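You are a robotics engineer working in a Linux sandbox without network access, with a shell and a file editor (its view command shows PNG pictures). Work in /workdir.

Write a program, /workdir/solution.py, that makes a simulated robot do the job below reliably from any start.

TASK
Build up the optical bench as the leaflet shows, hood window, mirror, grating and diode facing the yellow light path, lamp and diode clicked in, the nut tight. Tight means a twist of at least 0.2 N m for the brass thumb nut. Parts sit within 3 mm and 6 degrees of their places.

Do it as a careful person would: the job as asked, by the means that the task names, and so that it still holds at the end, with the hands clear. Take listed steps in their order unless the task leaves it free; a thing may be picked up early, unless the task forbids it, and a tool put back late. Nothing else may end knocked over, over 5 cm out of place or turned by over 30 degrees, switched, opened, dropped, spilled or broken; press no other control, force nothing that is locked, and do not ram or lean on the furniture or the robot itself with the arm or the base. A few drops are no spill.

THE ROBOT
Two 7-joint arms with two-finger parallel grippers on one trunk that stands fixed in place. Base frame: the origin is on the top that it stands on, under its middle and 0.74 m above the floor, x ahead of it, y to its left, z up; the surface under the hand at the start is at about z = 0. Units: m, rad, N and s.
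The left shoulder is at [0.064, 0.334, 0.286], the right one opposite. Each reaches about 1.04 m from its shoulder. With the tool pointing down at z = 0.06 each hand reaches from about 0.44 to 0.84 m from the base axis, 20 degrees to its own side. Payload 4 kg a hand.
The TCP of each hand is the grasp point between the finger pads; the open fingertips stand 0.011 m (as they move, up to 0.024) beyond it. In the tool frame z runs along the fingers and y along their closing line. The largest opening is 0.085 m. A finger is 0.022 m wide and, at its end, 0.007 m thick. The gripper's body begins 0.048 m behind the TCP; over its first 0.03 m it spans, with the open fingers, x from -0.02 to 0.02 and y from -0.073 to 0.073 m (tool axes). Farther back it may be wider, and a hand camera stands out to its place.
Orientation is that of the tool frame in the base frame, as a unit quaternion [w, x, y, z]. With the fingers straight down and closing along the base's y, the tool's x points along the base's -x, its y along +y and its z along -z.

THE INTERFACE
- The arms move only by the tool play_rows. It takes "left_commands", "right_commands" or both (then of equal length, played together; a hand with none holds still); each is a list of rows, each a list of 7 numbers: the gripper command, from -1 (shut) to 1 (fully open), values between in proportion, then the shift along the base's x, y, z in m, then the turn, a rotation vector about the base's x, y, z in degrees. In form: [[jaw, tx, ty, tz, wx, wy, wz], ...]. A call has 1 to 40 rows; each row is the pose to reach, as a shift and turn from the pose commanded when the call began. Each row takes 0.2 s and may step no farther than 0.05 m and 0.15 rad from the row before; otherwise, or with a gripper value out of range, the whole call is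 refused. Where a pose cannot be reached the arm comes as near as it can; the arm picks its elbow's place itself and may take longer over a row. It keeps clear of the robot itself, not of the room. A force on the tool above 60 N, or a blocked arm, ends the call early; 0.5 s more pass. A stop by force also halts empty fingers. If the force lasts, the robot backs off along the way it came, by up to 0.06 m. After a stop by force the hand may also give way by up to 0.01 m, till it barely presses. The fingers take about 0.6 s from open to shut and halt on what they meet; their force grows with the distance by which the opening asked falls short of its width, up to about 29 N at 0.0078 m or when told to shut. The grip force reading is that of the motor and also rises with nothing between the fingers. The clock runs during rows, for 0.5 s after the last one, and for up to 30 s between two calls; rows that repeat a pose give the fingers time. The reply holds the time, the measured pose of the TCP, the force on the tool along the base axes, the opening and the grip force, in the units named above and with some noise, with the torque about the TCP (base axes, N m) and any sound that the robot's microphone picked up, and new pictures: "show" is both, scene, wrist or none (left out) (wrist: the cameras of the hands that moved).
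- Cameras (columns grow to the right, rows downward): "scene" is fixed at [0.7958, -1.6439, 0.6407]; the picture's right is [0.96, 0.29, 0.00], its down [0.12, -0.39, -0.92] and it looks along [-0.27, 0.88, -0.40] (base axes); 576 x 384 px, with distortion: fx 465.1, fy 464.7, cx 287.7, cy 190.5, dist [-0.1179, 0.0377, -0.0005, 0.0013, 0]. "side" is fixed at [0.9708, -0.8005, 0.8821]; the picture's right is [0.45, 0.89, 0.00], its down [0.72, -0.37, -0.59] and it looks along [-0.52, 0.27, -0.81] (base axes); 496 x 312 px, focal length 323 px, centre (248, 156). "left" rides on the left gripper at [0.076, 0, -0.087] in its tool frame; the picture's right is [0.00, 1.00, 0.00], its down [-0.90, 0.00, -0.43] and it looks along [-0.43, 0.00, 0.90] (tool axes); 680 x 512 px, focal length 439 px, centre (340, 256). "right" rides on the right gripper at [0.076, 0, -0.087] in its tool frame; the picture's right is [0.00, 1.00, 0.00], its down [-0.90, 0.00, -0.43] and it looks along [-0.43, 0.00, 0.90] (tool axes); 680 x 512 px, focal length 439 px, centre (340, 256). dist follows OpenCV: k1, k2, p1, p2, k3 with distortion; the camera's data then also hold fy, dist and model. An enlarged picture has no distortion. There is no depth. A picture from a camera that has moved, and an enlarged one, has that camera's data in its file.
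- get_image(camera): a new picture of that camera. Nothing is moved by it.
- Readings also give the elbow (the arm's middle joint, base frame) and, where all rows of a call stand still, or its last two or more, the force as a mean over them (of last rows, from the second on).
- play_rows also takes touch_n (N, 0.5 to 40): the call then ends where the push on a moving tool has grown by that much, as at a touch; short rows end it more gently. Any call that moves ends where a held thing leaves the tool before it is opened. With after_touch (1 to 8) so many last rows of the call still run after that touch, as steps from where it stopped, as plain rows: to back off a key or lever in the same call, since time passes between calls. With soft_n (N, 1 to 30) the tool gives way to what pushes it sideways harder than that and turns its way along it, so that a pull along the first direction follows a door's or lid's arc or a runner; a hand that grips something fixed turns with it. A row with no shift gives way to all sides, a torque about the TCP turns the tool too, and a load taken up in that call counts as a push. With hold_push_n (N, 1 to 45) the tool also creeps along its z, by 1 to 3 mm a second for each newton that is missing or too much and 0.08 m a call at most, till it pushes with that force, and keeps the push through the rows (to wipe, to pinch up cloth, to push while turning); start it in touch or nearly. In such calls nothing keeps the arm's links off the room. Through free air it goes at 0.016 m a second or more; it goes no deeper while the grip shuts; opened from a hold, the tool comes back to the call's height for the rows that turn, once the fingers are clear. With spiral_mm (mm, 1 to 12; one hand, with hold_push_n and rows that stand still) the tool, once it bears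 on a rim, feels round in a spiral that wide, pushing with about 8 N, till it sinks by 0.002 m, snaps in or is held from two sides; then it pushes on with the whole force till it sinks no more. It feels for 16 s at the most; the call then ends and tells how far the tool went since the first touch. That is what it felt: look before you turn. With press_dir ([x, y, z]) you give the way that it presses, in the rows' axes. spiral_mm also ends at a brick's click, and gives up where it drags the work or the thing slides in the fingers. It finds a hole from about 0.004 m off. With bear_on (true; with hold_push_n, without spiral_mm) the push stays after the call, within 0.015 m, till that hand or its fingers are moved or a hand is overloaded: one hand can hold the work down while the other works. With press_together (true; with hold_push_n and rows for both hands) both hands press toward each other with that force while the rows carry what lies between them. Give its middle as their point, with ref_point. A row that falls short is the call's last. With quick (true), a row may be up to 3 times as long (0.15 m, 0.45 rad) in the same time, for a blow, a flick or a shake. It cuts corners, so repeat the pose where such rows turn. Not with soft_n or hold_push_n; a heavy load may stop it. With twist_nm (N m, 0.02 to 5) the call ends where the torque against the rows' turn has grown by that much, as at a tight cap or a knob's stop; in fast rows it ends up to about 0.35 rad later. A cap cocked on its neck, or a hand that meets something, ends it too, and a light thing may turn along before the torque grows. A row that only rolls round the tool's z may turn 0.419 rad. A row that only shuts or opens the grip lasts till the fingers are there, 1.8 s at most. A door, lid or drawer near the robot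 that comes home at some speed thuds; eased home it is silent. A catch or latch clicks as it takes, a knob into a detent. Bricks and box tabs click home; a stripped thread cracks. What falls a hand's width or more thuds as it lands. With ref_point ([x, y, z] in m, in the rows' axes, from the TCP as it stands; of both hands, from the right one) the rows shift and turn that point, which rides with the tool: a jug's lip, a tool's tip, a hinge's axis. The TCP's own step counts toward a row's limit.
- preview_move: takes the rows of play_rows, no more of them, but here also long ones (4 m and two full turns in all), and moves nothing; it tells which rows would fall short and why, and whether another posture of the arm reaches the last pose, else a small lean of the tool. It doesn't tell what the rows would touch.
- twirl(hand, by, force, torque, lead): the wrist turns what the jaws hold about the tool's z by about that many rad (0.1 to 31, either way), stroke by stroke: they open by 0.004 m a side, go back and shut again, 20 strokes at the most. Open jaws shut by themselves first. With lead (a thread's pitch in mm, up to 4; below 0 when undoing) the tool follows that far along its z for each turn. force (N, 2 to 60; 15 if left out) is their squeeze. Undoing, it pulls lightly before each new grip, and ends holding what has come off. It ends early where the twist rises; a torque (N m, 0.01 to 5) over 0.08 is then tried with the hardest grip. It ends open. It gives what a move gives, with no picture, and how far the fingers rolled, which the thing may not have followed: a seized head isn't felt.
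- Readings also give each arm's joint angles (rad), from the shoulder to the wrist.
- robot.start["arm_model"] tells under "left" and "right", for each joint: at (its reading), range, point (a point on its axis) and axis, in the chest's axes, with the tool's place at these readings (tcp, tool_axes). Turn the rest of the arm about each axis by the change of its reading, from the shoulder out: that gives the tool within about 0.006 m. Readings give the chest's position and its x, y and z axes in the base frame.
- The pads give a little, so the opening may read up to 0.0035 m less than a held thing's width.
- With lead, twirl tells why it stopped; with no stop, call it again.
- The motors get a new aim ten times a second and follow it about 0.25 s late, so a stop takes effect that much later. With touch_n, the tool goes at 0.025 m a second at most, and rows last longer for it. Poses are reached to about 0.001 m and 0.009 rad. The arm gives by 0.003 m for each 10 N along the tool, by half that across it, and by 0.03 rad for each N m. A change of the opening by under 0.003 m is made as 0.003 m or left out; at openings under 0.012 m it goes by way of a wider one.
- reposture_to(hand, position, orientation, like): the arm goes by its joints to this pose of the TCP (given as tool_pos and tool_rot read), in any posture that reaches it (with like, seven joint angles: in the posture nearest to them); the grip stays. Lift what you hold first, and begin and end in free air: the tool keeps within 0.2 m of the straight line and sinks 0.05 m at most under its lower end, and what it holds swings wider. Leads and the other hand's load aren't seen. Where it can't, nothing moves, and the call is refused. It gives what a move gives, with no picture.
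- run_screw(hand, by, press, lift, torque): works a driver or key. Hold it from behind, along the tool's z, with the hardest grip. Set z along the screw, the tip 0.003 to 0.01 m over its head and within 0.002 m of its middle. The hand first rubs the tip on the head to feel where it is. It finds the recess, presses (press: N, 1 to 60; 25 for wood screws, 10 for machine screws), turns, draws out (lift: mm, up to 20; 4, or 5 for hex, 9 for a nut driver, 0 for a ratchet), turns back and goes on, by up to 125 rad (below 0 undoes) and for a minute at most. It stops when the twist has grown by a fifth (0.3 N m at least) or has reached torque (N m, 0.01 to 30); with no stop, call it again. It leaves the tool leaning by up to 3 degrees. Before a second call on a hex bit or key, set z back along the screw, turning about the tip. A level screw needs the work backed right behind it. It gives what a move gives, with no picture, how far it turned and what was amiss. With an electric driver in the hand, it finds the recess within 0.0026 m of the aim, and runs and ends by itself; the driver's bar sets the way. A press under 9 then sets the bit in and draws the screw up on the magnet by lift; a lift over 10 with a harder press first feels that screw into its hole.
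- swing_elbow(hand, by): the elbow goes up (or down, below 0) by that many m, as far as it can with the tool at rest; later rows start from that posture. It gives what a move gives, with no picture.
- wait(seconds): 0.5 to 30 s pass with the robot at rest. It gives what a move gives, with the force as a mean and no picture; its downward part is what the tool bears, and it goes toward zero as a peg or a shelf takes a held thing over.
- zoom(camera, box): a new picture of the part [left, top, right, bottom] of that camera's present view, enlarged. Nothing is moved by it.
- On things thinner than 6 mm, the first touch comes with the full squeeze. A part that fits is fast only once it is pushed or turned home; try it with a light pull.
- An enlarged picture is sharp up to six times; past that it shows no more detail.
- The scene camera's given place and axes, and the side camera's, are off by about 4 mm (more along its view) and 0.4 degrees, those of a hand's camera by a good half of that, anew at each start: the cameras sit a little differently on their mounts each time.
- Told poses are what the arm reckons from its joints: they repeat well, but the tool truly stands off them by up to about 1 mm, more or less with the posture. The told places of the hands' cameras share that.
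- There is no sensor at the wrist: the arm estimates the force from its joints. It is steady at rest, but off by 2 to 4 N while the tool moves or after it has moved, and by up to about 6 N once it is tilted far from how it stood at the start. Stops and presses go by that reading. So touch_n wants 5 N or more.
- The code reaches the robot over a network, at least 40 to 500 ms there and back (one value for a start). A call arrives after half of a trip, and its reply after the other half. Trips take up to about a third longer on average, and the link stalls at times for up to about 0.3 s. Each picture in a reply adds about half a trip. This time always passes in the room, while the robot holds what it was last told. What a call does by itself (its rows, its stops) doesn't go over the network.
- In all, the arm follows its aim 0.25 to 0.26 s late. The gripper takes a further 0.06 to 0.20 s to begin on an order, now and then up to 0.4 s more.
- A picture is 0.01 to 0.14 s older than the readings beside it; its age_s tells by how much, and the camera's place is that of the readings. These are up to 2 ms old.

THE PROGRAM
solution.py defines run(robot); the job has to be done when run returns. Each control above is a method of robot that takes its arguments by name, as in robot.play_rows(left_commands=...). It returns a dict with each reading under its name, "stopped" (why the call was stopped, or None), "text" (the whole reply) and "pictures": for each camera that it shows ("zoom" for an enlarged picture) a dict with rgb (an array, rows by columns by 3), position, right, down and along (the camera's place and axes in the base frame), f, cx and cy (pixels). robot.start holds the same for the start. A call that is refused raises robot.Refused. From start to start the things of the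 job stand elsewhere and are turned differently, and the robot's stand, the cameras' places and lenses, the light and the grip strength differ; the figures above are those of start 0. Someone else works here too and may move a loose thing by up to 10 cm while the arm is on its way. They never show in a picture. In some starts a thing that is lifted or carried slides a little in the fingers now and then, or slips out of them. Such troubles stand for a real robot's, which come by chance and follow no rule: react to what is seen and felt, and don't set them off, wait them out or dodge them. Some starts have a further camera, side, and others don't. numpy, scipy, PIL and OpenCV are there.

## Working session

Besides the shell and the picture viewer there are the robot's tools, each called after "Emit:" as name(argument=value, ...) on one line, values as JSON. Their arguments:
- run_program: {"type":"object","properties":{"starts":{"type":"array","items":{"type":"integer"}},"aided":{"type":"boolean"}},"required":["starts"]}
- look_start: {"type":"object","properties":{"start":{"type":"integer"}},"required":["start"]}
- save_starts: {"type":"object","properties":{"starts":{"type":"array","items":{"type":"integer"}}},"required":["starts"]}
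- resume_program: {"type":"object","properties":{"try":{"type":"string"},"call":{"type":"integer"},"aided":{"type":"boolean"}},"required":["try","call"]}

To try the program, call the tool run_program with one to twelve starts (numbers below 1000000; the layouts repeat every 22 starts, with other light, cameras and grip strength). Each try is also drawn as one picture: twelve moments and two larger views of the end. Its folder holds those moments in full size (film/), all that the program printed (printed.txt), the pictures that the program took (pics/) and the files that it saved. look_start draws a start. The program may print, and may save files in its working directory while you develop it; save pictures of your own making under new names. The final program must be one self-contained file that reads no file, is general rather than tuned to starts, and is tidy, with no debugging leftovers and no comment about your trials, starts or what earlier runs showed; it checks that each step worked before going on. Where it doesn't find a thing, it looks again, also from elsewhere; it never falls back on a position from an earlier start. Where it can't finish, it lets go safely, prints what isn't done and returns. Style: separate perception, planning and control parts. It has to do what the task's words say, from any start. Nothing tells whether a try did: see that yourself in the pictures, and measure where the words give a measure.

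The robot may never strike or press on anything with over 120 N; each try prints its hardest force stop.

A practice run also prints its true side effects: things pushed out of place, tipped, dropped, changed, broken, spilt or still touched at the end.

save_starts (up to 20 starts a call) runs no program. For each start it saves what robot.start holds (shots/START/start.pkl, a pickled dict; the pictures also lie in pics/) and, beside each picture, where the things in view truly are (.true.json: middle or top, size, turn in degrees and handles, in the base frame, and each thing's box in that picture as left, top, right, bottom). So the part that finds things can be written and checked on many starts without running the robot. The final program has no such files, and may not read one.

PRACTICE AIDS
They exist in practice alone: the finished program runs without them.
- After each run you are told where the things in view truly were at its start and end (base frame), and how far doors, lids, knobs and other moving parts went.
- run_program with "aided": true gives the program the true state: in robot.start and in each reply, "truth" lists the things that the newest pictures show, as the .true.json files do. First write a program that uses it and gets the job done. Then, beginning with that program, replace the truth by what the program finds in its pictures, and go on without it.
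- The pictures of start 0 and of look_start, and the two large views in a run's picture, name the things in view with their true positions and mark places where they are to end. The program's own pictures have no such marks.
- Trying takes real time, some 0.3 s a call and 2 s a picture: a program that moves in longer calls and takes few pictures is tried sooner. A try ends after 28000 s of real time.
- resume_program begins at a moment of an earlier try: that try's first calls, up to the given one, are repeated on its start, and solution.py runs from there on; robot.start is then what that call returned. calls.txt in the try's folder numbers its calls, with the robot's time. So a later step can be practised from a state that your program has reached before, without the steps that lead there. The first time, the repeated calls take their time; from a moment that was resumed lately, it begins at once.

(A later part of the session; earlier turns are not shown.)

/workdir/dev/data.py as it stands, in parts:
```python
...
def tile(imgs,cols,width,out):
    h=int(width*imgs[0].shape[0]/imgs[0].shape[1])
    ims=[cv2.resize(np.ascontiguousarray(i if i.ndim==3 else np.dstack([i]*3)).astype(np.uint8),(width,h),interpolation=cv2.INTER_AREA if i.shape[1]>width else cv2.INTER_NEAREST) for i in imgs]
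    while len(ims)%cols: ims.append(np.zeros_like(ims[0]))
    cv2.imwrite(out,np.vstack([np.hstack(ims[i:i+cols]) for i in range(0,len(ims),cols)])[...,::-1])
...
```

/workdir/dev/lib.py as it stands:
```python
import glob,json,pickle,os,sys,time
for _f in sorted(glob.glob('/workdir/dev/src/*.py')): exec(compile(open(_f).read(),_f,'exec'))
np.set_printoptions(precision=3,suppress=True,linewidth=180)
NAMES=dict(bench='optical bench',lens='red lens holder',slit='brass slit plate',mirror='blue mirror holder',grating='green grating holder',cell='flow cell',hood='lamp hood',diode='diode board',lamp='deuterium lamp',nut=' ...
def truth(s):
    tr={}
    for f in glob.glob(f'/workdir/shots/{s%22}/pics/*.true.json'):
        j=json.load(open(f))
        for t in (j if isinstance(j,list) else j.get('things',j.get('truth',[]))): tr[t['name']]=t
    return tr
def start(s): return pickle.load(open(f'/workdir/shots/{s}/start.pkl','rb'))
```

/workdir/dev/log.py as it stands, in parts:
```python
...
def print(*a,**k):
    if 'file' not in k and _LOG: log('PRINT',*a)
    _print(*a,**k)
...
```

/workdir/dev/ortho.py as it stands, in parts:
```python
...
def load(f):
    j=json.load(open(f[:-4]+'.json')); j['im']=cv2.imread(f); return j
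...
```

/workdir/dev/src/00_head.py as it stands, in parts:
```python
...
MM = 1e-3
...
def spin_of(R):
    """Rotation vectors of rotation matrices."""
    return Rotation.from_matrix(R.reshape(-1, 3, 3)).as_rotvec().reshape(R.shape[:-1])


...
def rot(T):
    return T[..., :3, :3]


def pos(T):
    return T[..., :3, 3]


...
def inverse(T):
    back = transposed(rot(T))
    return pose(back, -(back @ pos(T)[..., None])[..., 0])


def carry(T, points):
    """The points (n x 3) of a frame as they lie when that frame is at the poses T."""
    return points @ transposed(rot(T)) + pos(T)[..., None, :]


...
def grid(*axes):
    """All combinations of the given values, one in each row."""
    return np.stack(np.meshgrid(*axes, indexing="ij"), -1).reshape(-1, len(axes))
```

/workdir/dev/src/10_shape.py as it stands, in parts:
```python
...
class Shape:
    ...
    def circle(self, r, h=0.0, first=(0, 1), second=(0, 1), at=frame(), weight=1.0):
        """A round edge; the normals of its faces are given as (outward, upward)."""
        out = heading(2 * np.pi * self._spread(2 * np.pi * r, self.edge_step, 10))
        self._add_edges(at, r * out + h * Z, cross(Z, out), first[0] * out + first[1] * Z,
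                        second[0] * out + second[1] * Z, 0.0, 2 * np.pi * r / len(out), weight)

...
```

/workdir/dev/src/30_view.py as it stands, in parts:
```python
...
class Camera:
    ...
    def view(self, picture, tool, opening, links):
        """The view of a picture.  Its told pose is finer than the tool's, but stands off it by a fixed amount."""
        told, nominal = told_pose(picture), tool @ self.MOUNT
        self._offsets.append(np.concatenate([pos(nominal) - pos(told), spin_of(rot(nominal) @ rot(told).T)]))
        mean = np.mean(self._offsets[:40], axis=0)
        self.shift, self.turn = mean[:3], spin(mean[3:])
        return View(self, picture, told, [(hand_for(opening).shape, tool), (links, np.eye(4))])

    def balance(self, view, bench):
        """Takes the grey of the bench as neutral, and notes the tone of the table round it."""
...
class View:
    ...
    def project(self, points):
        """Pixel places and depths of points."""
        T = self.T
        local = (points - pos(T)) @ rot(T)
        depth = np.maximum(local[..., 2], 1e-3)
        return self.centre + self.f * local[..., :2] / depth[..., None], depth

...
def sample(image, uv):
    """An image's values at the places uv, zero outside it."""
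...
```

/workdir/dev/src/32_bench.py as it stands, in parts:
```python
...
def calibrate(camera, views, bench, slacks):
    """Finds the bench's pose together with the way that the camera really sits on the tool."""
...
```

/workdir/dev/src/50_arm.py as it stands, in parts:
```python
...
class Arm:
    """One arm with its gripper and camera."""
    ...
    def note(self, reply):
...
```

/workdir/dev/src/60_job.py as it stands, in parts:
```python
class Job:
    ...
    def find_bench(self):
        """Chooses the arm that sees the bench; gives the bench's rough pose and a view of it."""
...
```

View /workdir/start0/pics/000_right.png

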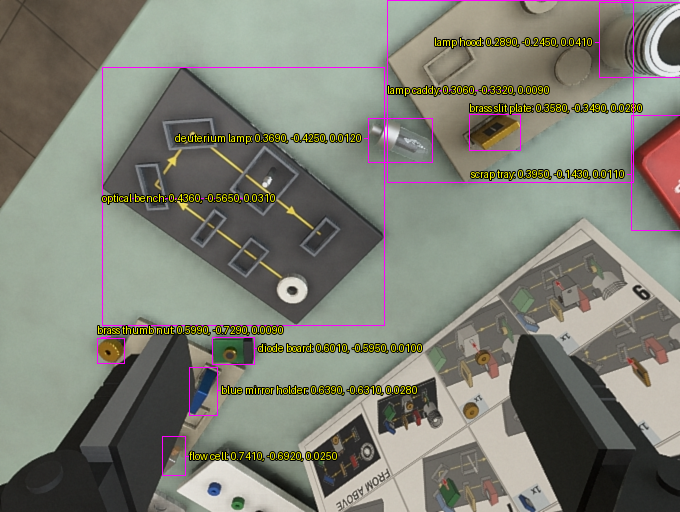

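```bash
cd /workdir; cat runs/011_start14/log.txt | cut -c1-220; cat runs/011_start8/log.txt | tail -50 | cut -c1-200
```

```text
[0 0] 14 /workdir/runs/011_start14
[2 4]   reposture [ 0.83 -0.1   0.    1.05  0.    1.75  2.37] [ 0.82 -0.1  -0.01  1.05 -0.    1.75  2.37]
[4 8]   route q [-1.18  0.36  0.59  1.41 -0.4   1.67 -1.61] room 0.32 off 0.8
[8 22]   route q [-0.13 -0.01 -0.25  1.75  0.09  1.44  2.09] room 0.55 off 1.7
[10 28]   route q [-0.03  0.5  -0.02  1.11 -0.1   1.72  0.19] room 0.27 off 1.2
[12 32]   route q [-0.78  0.62  0.23  0.91 -0.2   1.73  0.52] room 0.26 off 1.3
[14 36]   route q [-0.5   0.79  0.15  0.65 -0.47  1.5  -0.09] room 0.35 off 1.2
[16 39]   route q [-0.3  -0.19  0.15  2.   -0.11  0.93 -0.55] room 0.50 off 1.0
[18 43]   route q [-0.12 -0.29  0.67  2.    0.21  0.99  0.94] room 0.49 off 1.0
[20 48]   route q [ 0.15  0.46  0.25  1.19 -0.11  1.32  1.39] room 0.67 off 0.9
[23 60]   route q [-0.67 -0.39  0.69  2.07 -0.08  1.67 -2.51] room 0.33 off 1.2
[25 65]   route q [-0.9   0.86  0.59  0.58 -0.89  1.62 -0.54] room 0.28 off 0.9
[26 65] find lens (array([ 361.4, -382.7,   28. ]), array([-0.,  0.,  1.])) 0.7s
[26 65] find mirror (array([ 686.1, -794.4,   20. ]), array([-0., -0.,  1.])) 0.8s
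[26 65] find grating (array([ 530.9, -737.2,    9.5]), array([-1., -0.,  0.])) 0.7s
[26 65] find diode (array([ 695.3, -633.5,    8.9]), array([0.99, 0.11, 0.04])) 0.7s
[26 65] find slit (array([ 364.8, -339.1,   27.4]), array([-0.02, -0.  ,  1.  ])) 0.9s
[26 65] find nut (array([ 600.9, -589.7,    7.5]), array([-0., -0.,  1.])) 0.6s
[26 65] find hood (array([ 297.6, -240.6,   41. ]), array([-0.,  0.,  1.])) 1.4s
[26 65] find cell (array([ 724.2, -712.4,   25. ]), array([0., 0., 1.])) 1.1s
[26 65] find lamp (array([ 258.4, -403.3,   12. ]), array([ 1.  ,  0.  , -0.06])) 0.7s
[26 65] grasp cell w30 sp9 cost 3.4 tilt 37/38 0.0s
[27 84]   route q [ 0.19  1.05  1.06  1.55 -1.27  0.52 -2.7 ] room 0.26 off 1.2
[28 84]  follow cell True m0.75 [-0.2  0.2 -0. ] 0.1deg low 8.0 
[28 84] grasp cell w30 sp9 cost 2.9 tilt 37/38 0.0s
[30 88]   move {'touch_n': 10} off [0.5 0.3 0.2] F [0.1 1.3 0.5] w39.6 
[31 91]   move {'touch_n': 8} off [-0.  -0.5 -0.1] F [ 0.6  0.1 -0.6] w39.6 
[32 93]   grip 0.0 -> 29.6 F [ 0.8  0.  -0.3]
[34 95]  held cell m0.96 [-0.3  0.2  0. ] rot [-0.1  0.2  0.3]
[34 95] place cell ('seat', 'tilt 38') 0.0s
[36 105]   route q [-0.39  0.92  0.37  1.26 -0.17  1.66  0.25] room 0.34 off 0.5
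[37 105]  held cell m0.98 [ 1.  -0.4  1.5] rot [-0.5  2.7 -0.3]
[37 105]  bench True s0.81 [-0.5  0.3  0.1] -0.03deg z-0.2
[38 106]   move {'touch_n': 10} off [ 0.6 -0.1 -0. ] F [ 0.5 -0.6 -0.6] w29.6 
[39 106]  held cell m0.95 [-0.4  0.4  0.7] rot [0.4 0.1 0.4]
[39 106]  bench True s0.82 [-0.2 -0.  -0.1] 0.05deg z-0.3
[41 116]   move {'touch_n': 8} off [-0.6  0.1  0.6] F [-0.3 -0.6  1. ] w29.6 
[42 117]   grip 39.0 -> 39.2 F [-0.1 -1.2  1.8]
[44 120]  bench True s0.79 [ 0.2 -0.1 -0. ] -0.02deg z-0.3
[44 120]  follow cell True m0.92 [ 1.  -0.7 -0.3] 0.6deg low 14.4 misfit 0.7 0.5
[44 120] grasp nut w25 sp9 cost 1.5 tilt 0/0 0.0s
[45 124]   route q [-0.25  0.89  0.41  1.2  -0.36  1.11 -0.04] room 0.88 off 0.4
[46 124]  follow nut True m1.52 [-0.2  0.2 -0. ] 0.0deg low 0.0 
[46 124] grasp nut w25 sp9 cost 1.1 tilt 0/0 0.0s
[48 128]   move {'touch_n': 10} off [-0.1  1.1  0. ] F [ 0.3 -0.1  1.1] w34.4 
[49 132]   move {'touch_n': 8} off [ 0.5 -0.2 -0.6] F [ 0.6 -0.3  1.3] w34.4 
[50 133]   grip 0.0 -> 26.0 F [0.7 0.3 1.2]
[52 135]  held nut m1.33 [-1.5  0.1  1.9] rot [-0.4  1.   0.4]
[52 135] place nut ('seat', 'tilt 1') 0.0s
[53 140]   route q [-0.63  0.42 -0.06  2.07  0.07  0.66  1.59] room 0.43 off 0.9
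[54 140]  held nut m1.34 [-1.1 -0.2  1.7] rot [ 0.  -5.5  0. ]
[54 140]  bench True s0.77 [ 0.1 -0.   0.2] -0.03deg z-0.2
[55 142]   move {'touch_n': 10} off [0.2 0.2 0.6] F [ 1.8 -0.4  1.6] w26.0 
[56 142]  held nut m1.30 [-0.4 -0.   0.6] rot [ 0.1  0.1 -0. ]
[56 142]  bench True s0.78 [ 0.2 -0.1 -0.1] 0.02deg z-0.3
[58 146]   move {'touch_n': 8} off [ 0.3  0.3 10.4] F [ 0.8 -0.1  1.7] w26.0 stopped in row 8 (right hand): the force on the tool changed by as much as was asked; the commanded pose now lies on the row's line, as far alo
[59 147]   grip 34.1 -> 34.8 F [ 1.  -0.3  1.3]
[61 150]  bench True s0.83 [-0.  -0.1  0.1] 0.01deg z-0.1
[61 150]  follow nut False m-0.03 [0. 0. 0.] 0.0deg low 58.7 misfit 9.9 0.1
[61 150] PRINT ['cell']
[24 54] find slit (array([ 372.3, -316.3,   28. ]), array([ 0., -0.,  1.])) 0.9s
[24 54] find nut (array([ 687.4, -791.3,    7.5]), array([-0.,  0.,  1.])) 0.5s
[24 54] find hood (array([ 300.3, -231.2,   41. ]), array([-0.,  0.,  1.])) 1.6s
[24 54] find cell (array([ 674.9, -663. ,   25. ]), array([-0.,  0.,  1.])) 1.8s
[24 54] find lamp (array([ 264.8, -440.8,   12.4]), array([ 0.  ,  1.  , -0.05])) 0.7s
[24 54] grasp diode w14 sp9 cost 4.4 tilt 41/38 0.0s
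[25 80]   route q [-0.92  0.91 -0.18  1.46 -0.79  0.85  1.98] room 0.70 off 0.9
[26 80]  follow diode True m1.80 [-0.4 -0.3  0.5] 1.6deg low 0.1 
[26 80] grasp diode w14 sp9 cost 4.0 tilt 40/38 0.0s
[28 84]   move {'touch_n': 10} off [ 0.2 -0.1 -0.5] F [ 0.8 -1.6 -0.9] w23.3 
[29 87]   move {'touch_n': 8} off [ 0.5  0.2 -0.1] F [ 0.6 -1.1  2.2] w23.3 
[30 88]   grip 0.0 -> 14.1 F [ 1.  -0.8  1.3]
[32 90]  held diode m1.18 [-0.6 -0.2  0.9] rot [-0.3  0.4 -0.1]
[32 90] place diode ('seat', 'tilt 38') 0.0s
[33 95]   route q [-0.36  1.    0.43  1.3  -0.46  1.6  -0.01] room 0.39 off 0.8
[34 95]  held diode m0.98 [-0.3 -0.   0.5] rot [ 0.  0. -0.]
[34 95]  bench True s0.74 [ 0.5 -0.3 -0. ] 0.04deg z-0.1
[35 97]   move {'touch_n': 10} off [ 0.5  0.8 -0.1] F [-1.1  1.8  1.8] w14.1 
[36 97]  held diode m0.99 [-0.1 -0.1  0.4] rot [-0.1  0.2 -0.1]
[36 97]  bench True s0.69 [-0.1  0.4 -0.1] -0.00deg z-0.3
[38 101]   move {'touch_n': 8} off [-0.5  0.1  1.3] F [-1.7  1.8  4.5] w14.1 
[39 103]   move {'touch_n': 8} off [ 1.6 -1.3  5.4] F [-1.6 -0.1  4.5] w14.1 stopped in row 9 (right hand): the force on the tool changed by as much as was asked; the commanded pose now lies on the ro
[40 105]   move {'touch_n': 8} off [ 0.8 -0.6  5.3] F [-1.9 -0.3  5.4] w14.1 stopped in row 9 (right hand): the force on the tool changed by as much as was asked; the commanded pose now lies on the ro
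[41 108]   move {'touch_n': 8} off [ 0.5 -0.7  4.4] F [-1.7  0.1 13.1] w14.1 
[43 111]   grip 23.0 -> 22.9 F [0.4 0.1 1.5]
[45 113]  bench True s0.74 [-0.1 -0.6  0.1] 0.02deg z-0.1
[45 113]  follow diode True m1.32 [-0.5 -0.1  2.6] 12.3deg low 14.9 misfit 2.7 12.7
[45 113] grasp diode w30 sp9 cost 1.3 tilt 5/8 0.0s
[46 117]   route q [ 0.1   0.43  0.61  2.08 -0.36  0.64 -0.17] room 0.42 off 0.9
[47 117]  follow diode True m0.95 [-0.3  0.6  0.2] 6.1deg low 15.5 misfit 2.3 6.6
[47 117] grasp diode w30 sp9 cost 0.9 tilt 1/8 0.0s
[49 121]   move {'touch_n': 10} off [0.1 0.2 0.2] F [-0.1 -0.5  0.5] w38.9 
[50 124]   move {'touch_n': 8} off [-0.4  0.2 -0.3] F [ 0.6 -1.   1.5] w38.9 
[51 125]   grip 0.0 -> 30.0 F [0.8 0.2 1.5]
[53 127]  held diode m1.31 [-3.  -0.   0.9] rot [ 0.  -6.  -0.1]
[53 127] place diode ('seat', 'tilt 2') 0.0s
[54 129]   route q [-0.05  0.58  0.51  2.   -0.44  0.7  -0.05] room 0.50 off 1.5
[55 129]  held diode m1.26 [ 0.4 -0.4 -0.6] rot [ 0.  -0.3 -0.1]
[55 129]  bench True s0.76 [-0.   0.2  0.2] -0.23deg z0.0
[56 131]   move {'touch_n': 10} off [0.4 0.1 0. ] F [-0.3  0.2  1. ] w30.0 
[57 131]  held diode m1.24 [-0.2  0.3  0.3] rot [0.2 0.3 0.2]
[57 131]  bench True s0.75 [ 0.1 -0.1 -0.1] 0.08deg z-0.0
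[59 134]   move {'touch_n': 8} off [-0.1 -0.1  0.8] F [ 0.7 -0.2  3.2] w30.0 
[60 136]   move {'touch_n': 8} off [0.1 0.1 6. ] F [ 1.  -0.5  0.7] w30.0 stopped in row 5 (right hand): the force on the tool changed by as much as was asked; the commanded pose now lies on the row's
[61 138]   move {'touch_n': 8} off [0. 0. 6.] F [ 1.2 -0.1  0.4] w30.0 stopped in row 6 (right hand): the force on the tool changed by as much as was asked; the commanded pose now lies on the row's li
[62 140]   move {'touch_n': 8} off [0.  0.1 6. ] F [ 1.  -0.1  0.5] w30.0 stopped in row 7 (right hand): the force on the tool changed by as much as was asked; the commanded pose now lies on the row's
[64 142]   grip 39.0 -> 38.9 F [-0.1 -0.3  0.6]
[66 144]  bench True s0.80 [-0.2  0.3 -0. ] 0.04deg z-0.0
[66 144]  follow diode True m1.12 [ 0.1 -0.5  0.9] 0.8deg low 16.1 misfit 1.3 0.7
[66 144] PRINT ['diode']
```

```bash
cd /workdir; ls runs/011_start14/pics | tail -24; cat > /tmp/n1.py <<'EOF'
exec(open('/workdir/dev/data.py').read())
def records(run):
    out=[]
    with open(f'/workdir/runs/{run}/record.pkl','rb') as f:
        while True:
            try: out.append(pickle.load(f))
            except EOFError: return out
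R=records('011_start14')
ims=[]
for i,(n,kw,r) in enumerate(R):
    if n=='zoom' and i>50:
        p=r['pictures']['zoom']; print(i,kw,p['f'],p['cx'],p['cy'])
        ims.append(cv2.imdecode(p['rgb'],1))
tile(ims[-5:-1],2,800,'/tmp/a.png')
EOF
python3 /tmp/n1.py
```

```text
031_right.json
031_right.png
034_right.json
034_right.png
037_zoom.json
037_zoom.png
044_zoom.json
044_zoom.png
048_zoom.json
048_zoom.png
051_zoom.json
051_zoom.png
057_zoom.json
057_zoom.png
060_zoom.json
060_zoom.png
067_zoom.json
067_zoom.png
070_zoom.json
070_zoom.png
072_zoom.json
072_zoom.png
078_zoom.json
078_zoom.png
52 {'camera': 'right', 'box': [226, 244, 449, 412]} 1339.1 347.6 36.6
54 {'camera': 'right', 'box': [103, 137, 574, 491]} 634.3 342.2 172.3
56 {'camera': 'right', 'box': [106, 142, 569, 490]} 645.3 343.7 167.9
61 {'camera': 'right', 'box': [187, 123, 488, 350]} 991.0 345.6 300.0
```

View /tmp/a.png

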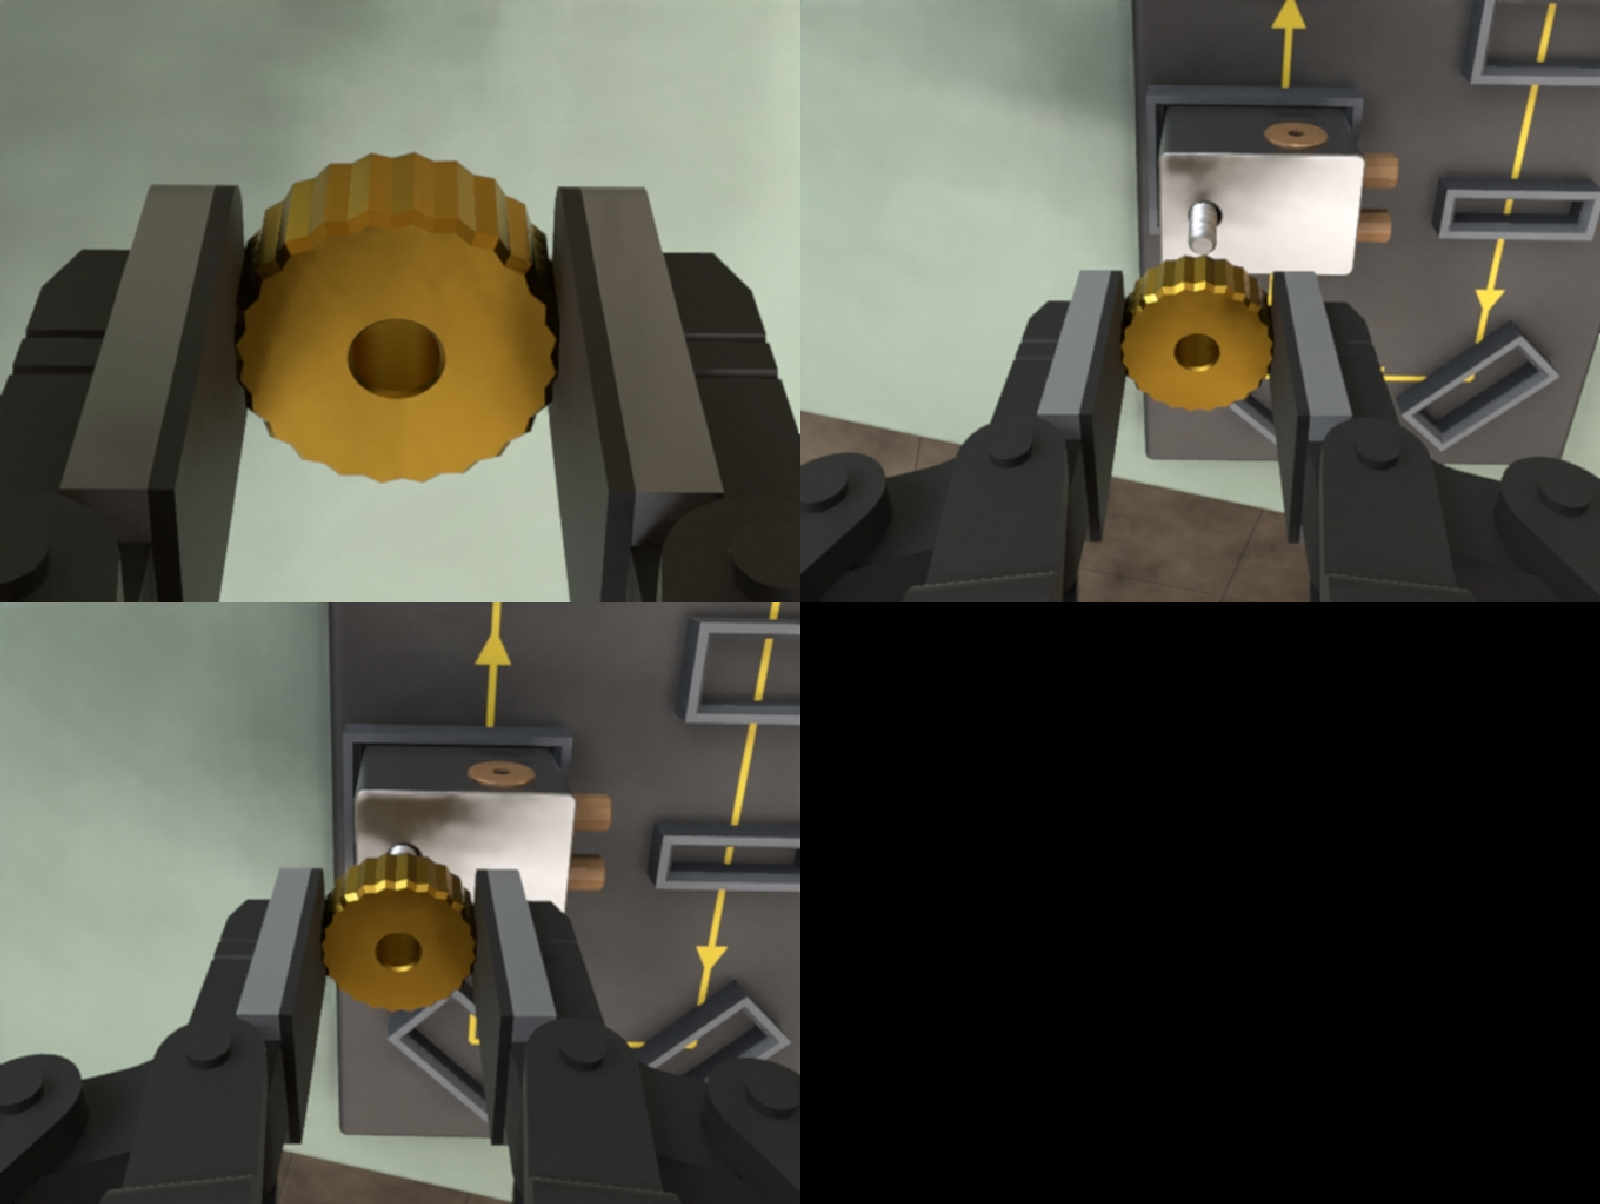

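```bash
cd /workdir; cat > /tmp/n2.py <<'EOF'
exec(open('/workdir/dev/data.py').read())
def records(run):
    out=[]
    with open(f'/workdir/runs/{run}/record.pkl','rb') as f:
        while True:
            try: out.append(pickle.load(f))
            except EOFError: return out
R=records('011_start14')
def unp(p): return {**p,'rgb':cv2.imdecode(p['rgb'],1)}
class Rb: start={**R[0][2],'pictures':{k:unp(p) for k,p in R[0][2]['pictures'].items()}}
arm=Arm(Rb,'right'); views={}; tools={}
for i,(n,kw,r) in enumerate(R[1:],1):
    if n in('zoom','get_image'):
        views[i]=arm.view(unp(list(r['pictures'].values())[0]))
    elif 'right_tool_pos' in r: arm.note(r)
    tools[i]=arm.T
sv=[v for i,v in views.items() if i<27]
B=find_bench(arm.first_view)[1]; arm.camera.balance(arm.first_view,B)
B=calibrate(arm.camera,[arm.first_view]+sv,B,np.array([4,4,3,3,2,2,1,1,.7,.5,.5,.4])*MM)
print(pos(arm.camera.error)*1e3,np.degrees(spin_of(rot(arm.camera.error))),list(views))
for i in range(44,54): print(i,R[i][0],pos(tools[i])*1e3)
G=tools[50]
ims=[]
for i,z in ((46,15),(52,15),(52,14)):
    v=views[i]; M=np.eye(4) if i==46 else tools[i]@inverse(G)
    g=grid(np.linspace(-16,16,641),np.linspace(-16,16,641),[0])*MM
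    P=carry(M,g@rot(G).T*(1,1,0)+[*pos(G)[:2],z*MM])
    im=sample(v.rgb,v.project(P)[0]).reshape(641,641,3).copy()
    for r in (4,12,13): cv2.circle(im,(320,320),r*20,(0,0,255),1)
    ims.append(im)
tile(ims,3,600,'/tmp/a.png')
EOF
python3 /tmp/n2.py
```

```text
[0.902 0.475 4.626] [-0.232 -0.103 -0.276] [5, 9, 11, 13, 15, 17, 19, 21, 24, 26, 28, 34, 37, 39, 44, 46, 52, 54, 56, 61]
44 zoom [ 435.  -579.   113.9]
45 play_rows [ 600.8 -589.5   99.2]
46 zoom [ 600.8 -589.5   99.2]
47 play_rows [ 600.5 -590.    85.3]
48 play_rows [ 600.7 -588.5   49.1]
49 play_rows [ 601.3 -589.8   28.5]
50 play_rows [ 601.3 -590.2   29.6]
51 play_rows [ 600.9 -589.8   73.5]
52 zoom [ 600.9 -589.8   73.5]
53 play_rows [ 358.2 -532.6  112.3]
```

View /tmp/a.png

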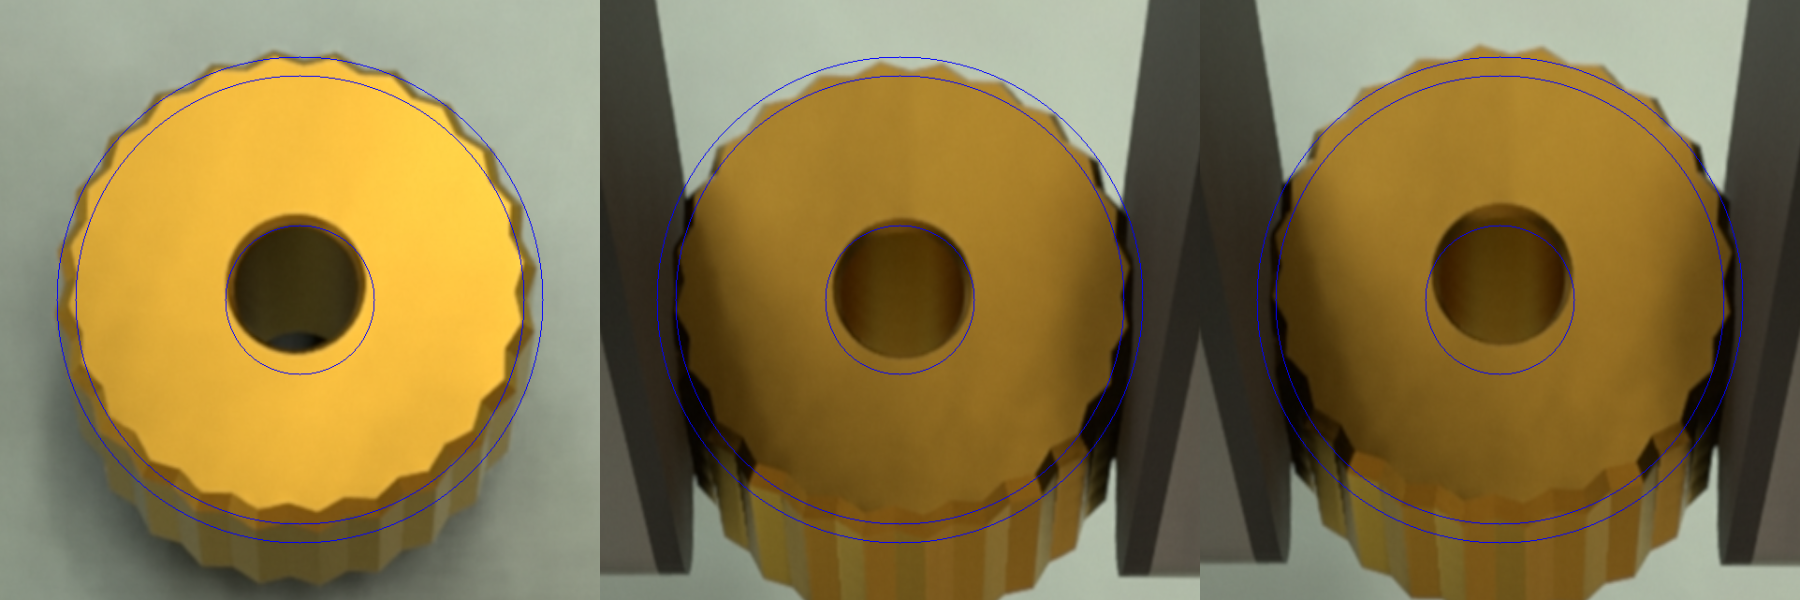

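```bash
cd /workdir; cat > /tmp/t1.py <<'EOF'
exec(open('/workdir/dev/data.py').read())
for s in range(22):
    tr=truth(s); 
    def f(n):
        t=tr.get(n); return '-' if t is None else '%4.0f,%4.0f'%tuple(np.array(t.get('middle',t.get('top')))[:2]*1e3)
    print(s,'B',f('optical bench'),'|',' '.join(k[:2]+f(v) for k,v in NAMES.items() if k!='bench'), list(start(s)['pictures']))
print(sorted({k for s in range(22) for k in truth(s)}))
print({k:(v if k not in('pictures','arm_model','text') else '..') for k,v in start(0).items()})
EOF
python3 /tmp/t1.py; python3 - <<'EOF'
import pickle
f=open('/workdir/runs/011_start8/record.pkl','rb')
R=[]
while True:
    try: R.append(pickle.load(f))
    except EOFError: break
n,kw,r=R[-4]; print(n,list(r)); print(r['text'])
EOF
```

```text
play_rows ['stopped', 'text', 'clock', 'left_tool_pos', 'left_tool_rot', 'left_contact_force', 'left_ft_torque', 'left_grip_width', 'left_finger_force', 'left_joint angles', 'left_elbow', 'right_tool_pos', 'right_tool_rot', 'right_contact_force', 'right_ft_torque', 'right_grip_width', 'right_finger_force', 'right_joint angles', 'right_elbow', "right joints allow a turn about the tool's z of", 'chest position', 'chest axes', 'pictures']
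clock: 140.8
left_tool_pos: [0.296, 0.0774, 0.6076]
left_tool_rot: [0.149, 0.004, 0.976, -0.157]
left_contact_force: [0.2, 0.0, 0.7]
left_ft_torque: [0.11, -0.32, 0.04]
left_grip_width: 0.0851
left_finger_force: 0.2
left_joint angles: [0.773, -0.096, -0.035, 1.044, -0.005, 1.756, 2.339]
left_elbow: [0.0351, 0.362, 0.7051]
right_tool_pos: [0.4216, -0.4829, 0.0534]
right_tool_rot: [-0.002, 0.902, -0.431, -0.014]
right_contact_force: [-0.3, 1.0, 2.5]
right_ft_torque: [0.3, 0.38, 0.21]
right_grip_width: 0.03
right_finger_force: 29.9
right_joint angles: [-0.065, 0.641, 0.487, 2.009, -0.492, 0.641, -0.012]
right_elbow: [0.3128, -0.3519, 0.6222]
right joints allow a turn about the tool's z of: [3.665, -4.712]
chest position: [0.0001, -0.0001, 0.2859]
chest axes: [[1.0, 0.0, 0.0], [0.0, 1.0, 0.0], [0.0, 0.0, 1.0]]Traceback (most recent call last):
  File "/tmp/t1.py", line 6, in <module>
    print(s,'B',f('optical bench'),'|',' '.join(k[:2]+f(v) for k,v in NAMES.items() if k!='bench'), list(start(s)['pictures']))
                ~^^^^^^^^^^^^^^^^^
  File "/tmp/t1.py", line 5, in f
    t=tr.get(n); return '-' if t is None else '%4.0f,%4.0f'%tuple(np.array(t.get('middle',t.get('top')))[:2]*1e3)
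                                                                  ~~~~~~~~~~~~~~~~~~~~~~~~~~~~~~~~~~~~~~^^^^
IndexError: too many indices for array: array is 0-dimensional, but 1 were indexed
```

```bash
cd /workdir; cat > /tmp/t1.py <<'EOF'
exec(open('/workdir/dev/data.py').read())
print(truth(0)['optical bench'])
for s in range(22):
    tr=truth(s); 
    def f(n):
        t=tr.get(n)
        if t is None: return '-'
        k=[k for k in t if k in('middle','top','position','pos','center','centre')][0]
        return '%3.0f,%3.0f'%tuple(np.array(t[k])[:2]*1e2)
    print(s,'B',f('optical bench'),'|',' '.join(k[:3]+f(v) for k,v in NAMES.items() if k in('hood','lamp','diode','nut','cell')), 'side' in start(s)['pictures'])
print(sorted({k for s in range(22) for k in truth(s)}))
EOF
python3 /tmp/t1.py
```

```text
{'name': 'optical bench', 'centre': [0.436, -0.565, 0.031], 'size': [0.23, 0.136, 0.062], 'yaw': -131.0, 'tilt': 0, 'foot_top_z': [0.0, 0.062]}
0 B  44,-56 | cel 74,-69 hoo 29,-24 dio 60,-60 lam 37,-42 nut 60,-73 True
1 B  45,-66 | cel 76,-87 hoo 32,-25 dio 68,-71 lam 42,-36 nut 69,-80 True
2 B  49,-59 | cel 82,-80 hoo 20,-32 dio 62,-77 lam 42,-37 nut 76,-85 True
3 B  46,-55 | cel 69,-68 hoo 29,-27 dio 54,-72 lam 34,-31 nut 79,-69 True
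4 B  44,-55 | cel 63,-70 hoo 34,-22 dio 67,-74 lam 20,-36 nut 63,-56 True
5 B  42,-57 | cel 75,-68 hoo 17,-49 dio 68,-61 lam 19,-31 nut 64,-81 True
6 B  48,-53 | cel 67,-66 hoo 42,-36 dio 73,-67 lam 34,-27 nut 55,-68 True
7 B  48,-62 | cel 82,-79 hoo 37,-29 dio 69,-84 lam 41,-42 nut 72,-77 True
8 B  48,-52 | cel 67,-66 hoo 30,-23 dio 64,-58 lam 26,-44 nut 69,-79 True
9 B  50,-65 | cel 74,-74 hoo 34,-33 dio 76,-83 lam 44,-35 nut 68,-84 True
10 B  54,-60 | cel 83,-77 hoo 32,-32 dio 74,-87 lam 26,-42 nut 68,-66 True
11 B  48,-55 | cel 67,-68 hoo 30,-26 dio 67,-59 lam 24,-40 nut 65,-81 True
12 B  46,-56 | cel 67,-68 hoo 34,-21 dio 60,-65 lam 36,-29 nut 77,-70 True
13 B  46, 53 | cel 34, 32 hoo 77, 81 dio 17, 36 lam 65, 68 nut 25, 41 True
14 B  40,-55 | cel 72,-71 hoo 30,-24 dio 70,-63 lam 26,-40 nut 60,-59 True
15 B  20,-39 | cel 21,-65 hoo 16,  1 dio  8,-72 lam 30,-21 nut 16,-55 True
16 B  43, 57 | cel 41, 34 hoo 64, 58 dio 27, 24 lam 62, 75 nut 36, 30 True
17 B  45,-59 | cel 75,-71 hoo 23,-38 dio 71,-65 lam 34,-30 nut 61,-72 True
18 B  55,-61 | cel 76,-78 hoo 34,-38 dio 79,-82 lam 30,-44 nut 66,-81 True
19 B  46,-55 | cel 76,-72 hoo 32,-18 dio 68,-62 lam 40,-47 nut 67,-81 True
20 B  45,-62 | cel 77,-79 hoo 34,-34 dio 59,-76 lam 29,-29 nut 68,-63 True
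21 B  46,-56 | cel 69,-69 hoo 30,-27 dio 71,-73 lam 38,-36 nut 61,-78 True
['blue mirror holder', 'brass slit plate', 'brass thumb nut', 'clamp bar', 'dark parts board', 'deuterium lamp', 'diode board', 'flow cell', 'green grating holder', 'lamp caddy', 'lamp hood', 'manifold leaflet', 'manifold lid', 'manifold tank', 'mirror caddy', 'optical bench', 'optics leaflet', 'pump leaflet', 'red lens holder', 'scrap tray', 'steel head block', 'tube rack', 'wash housing', 'worn seal']
```

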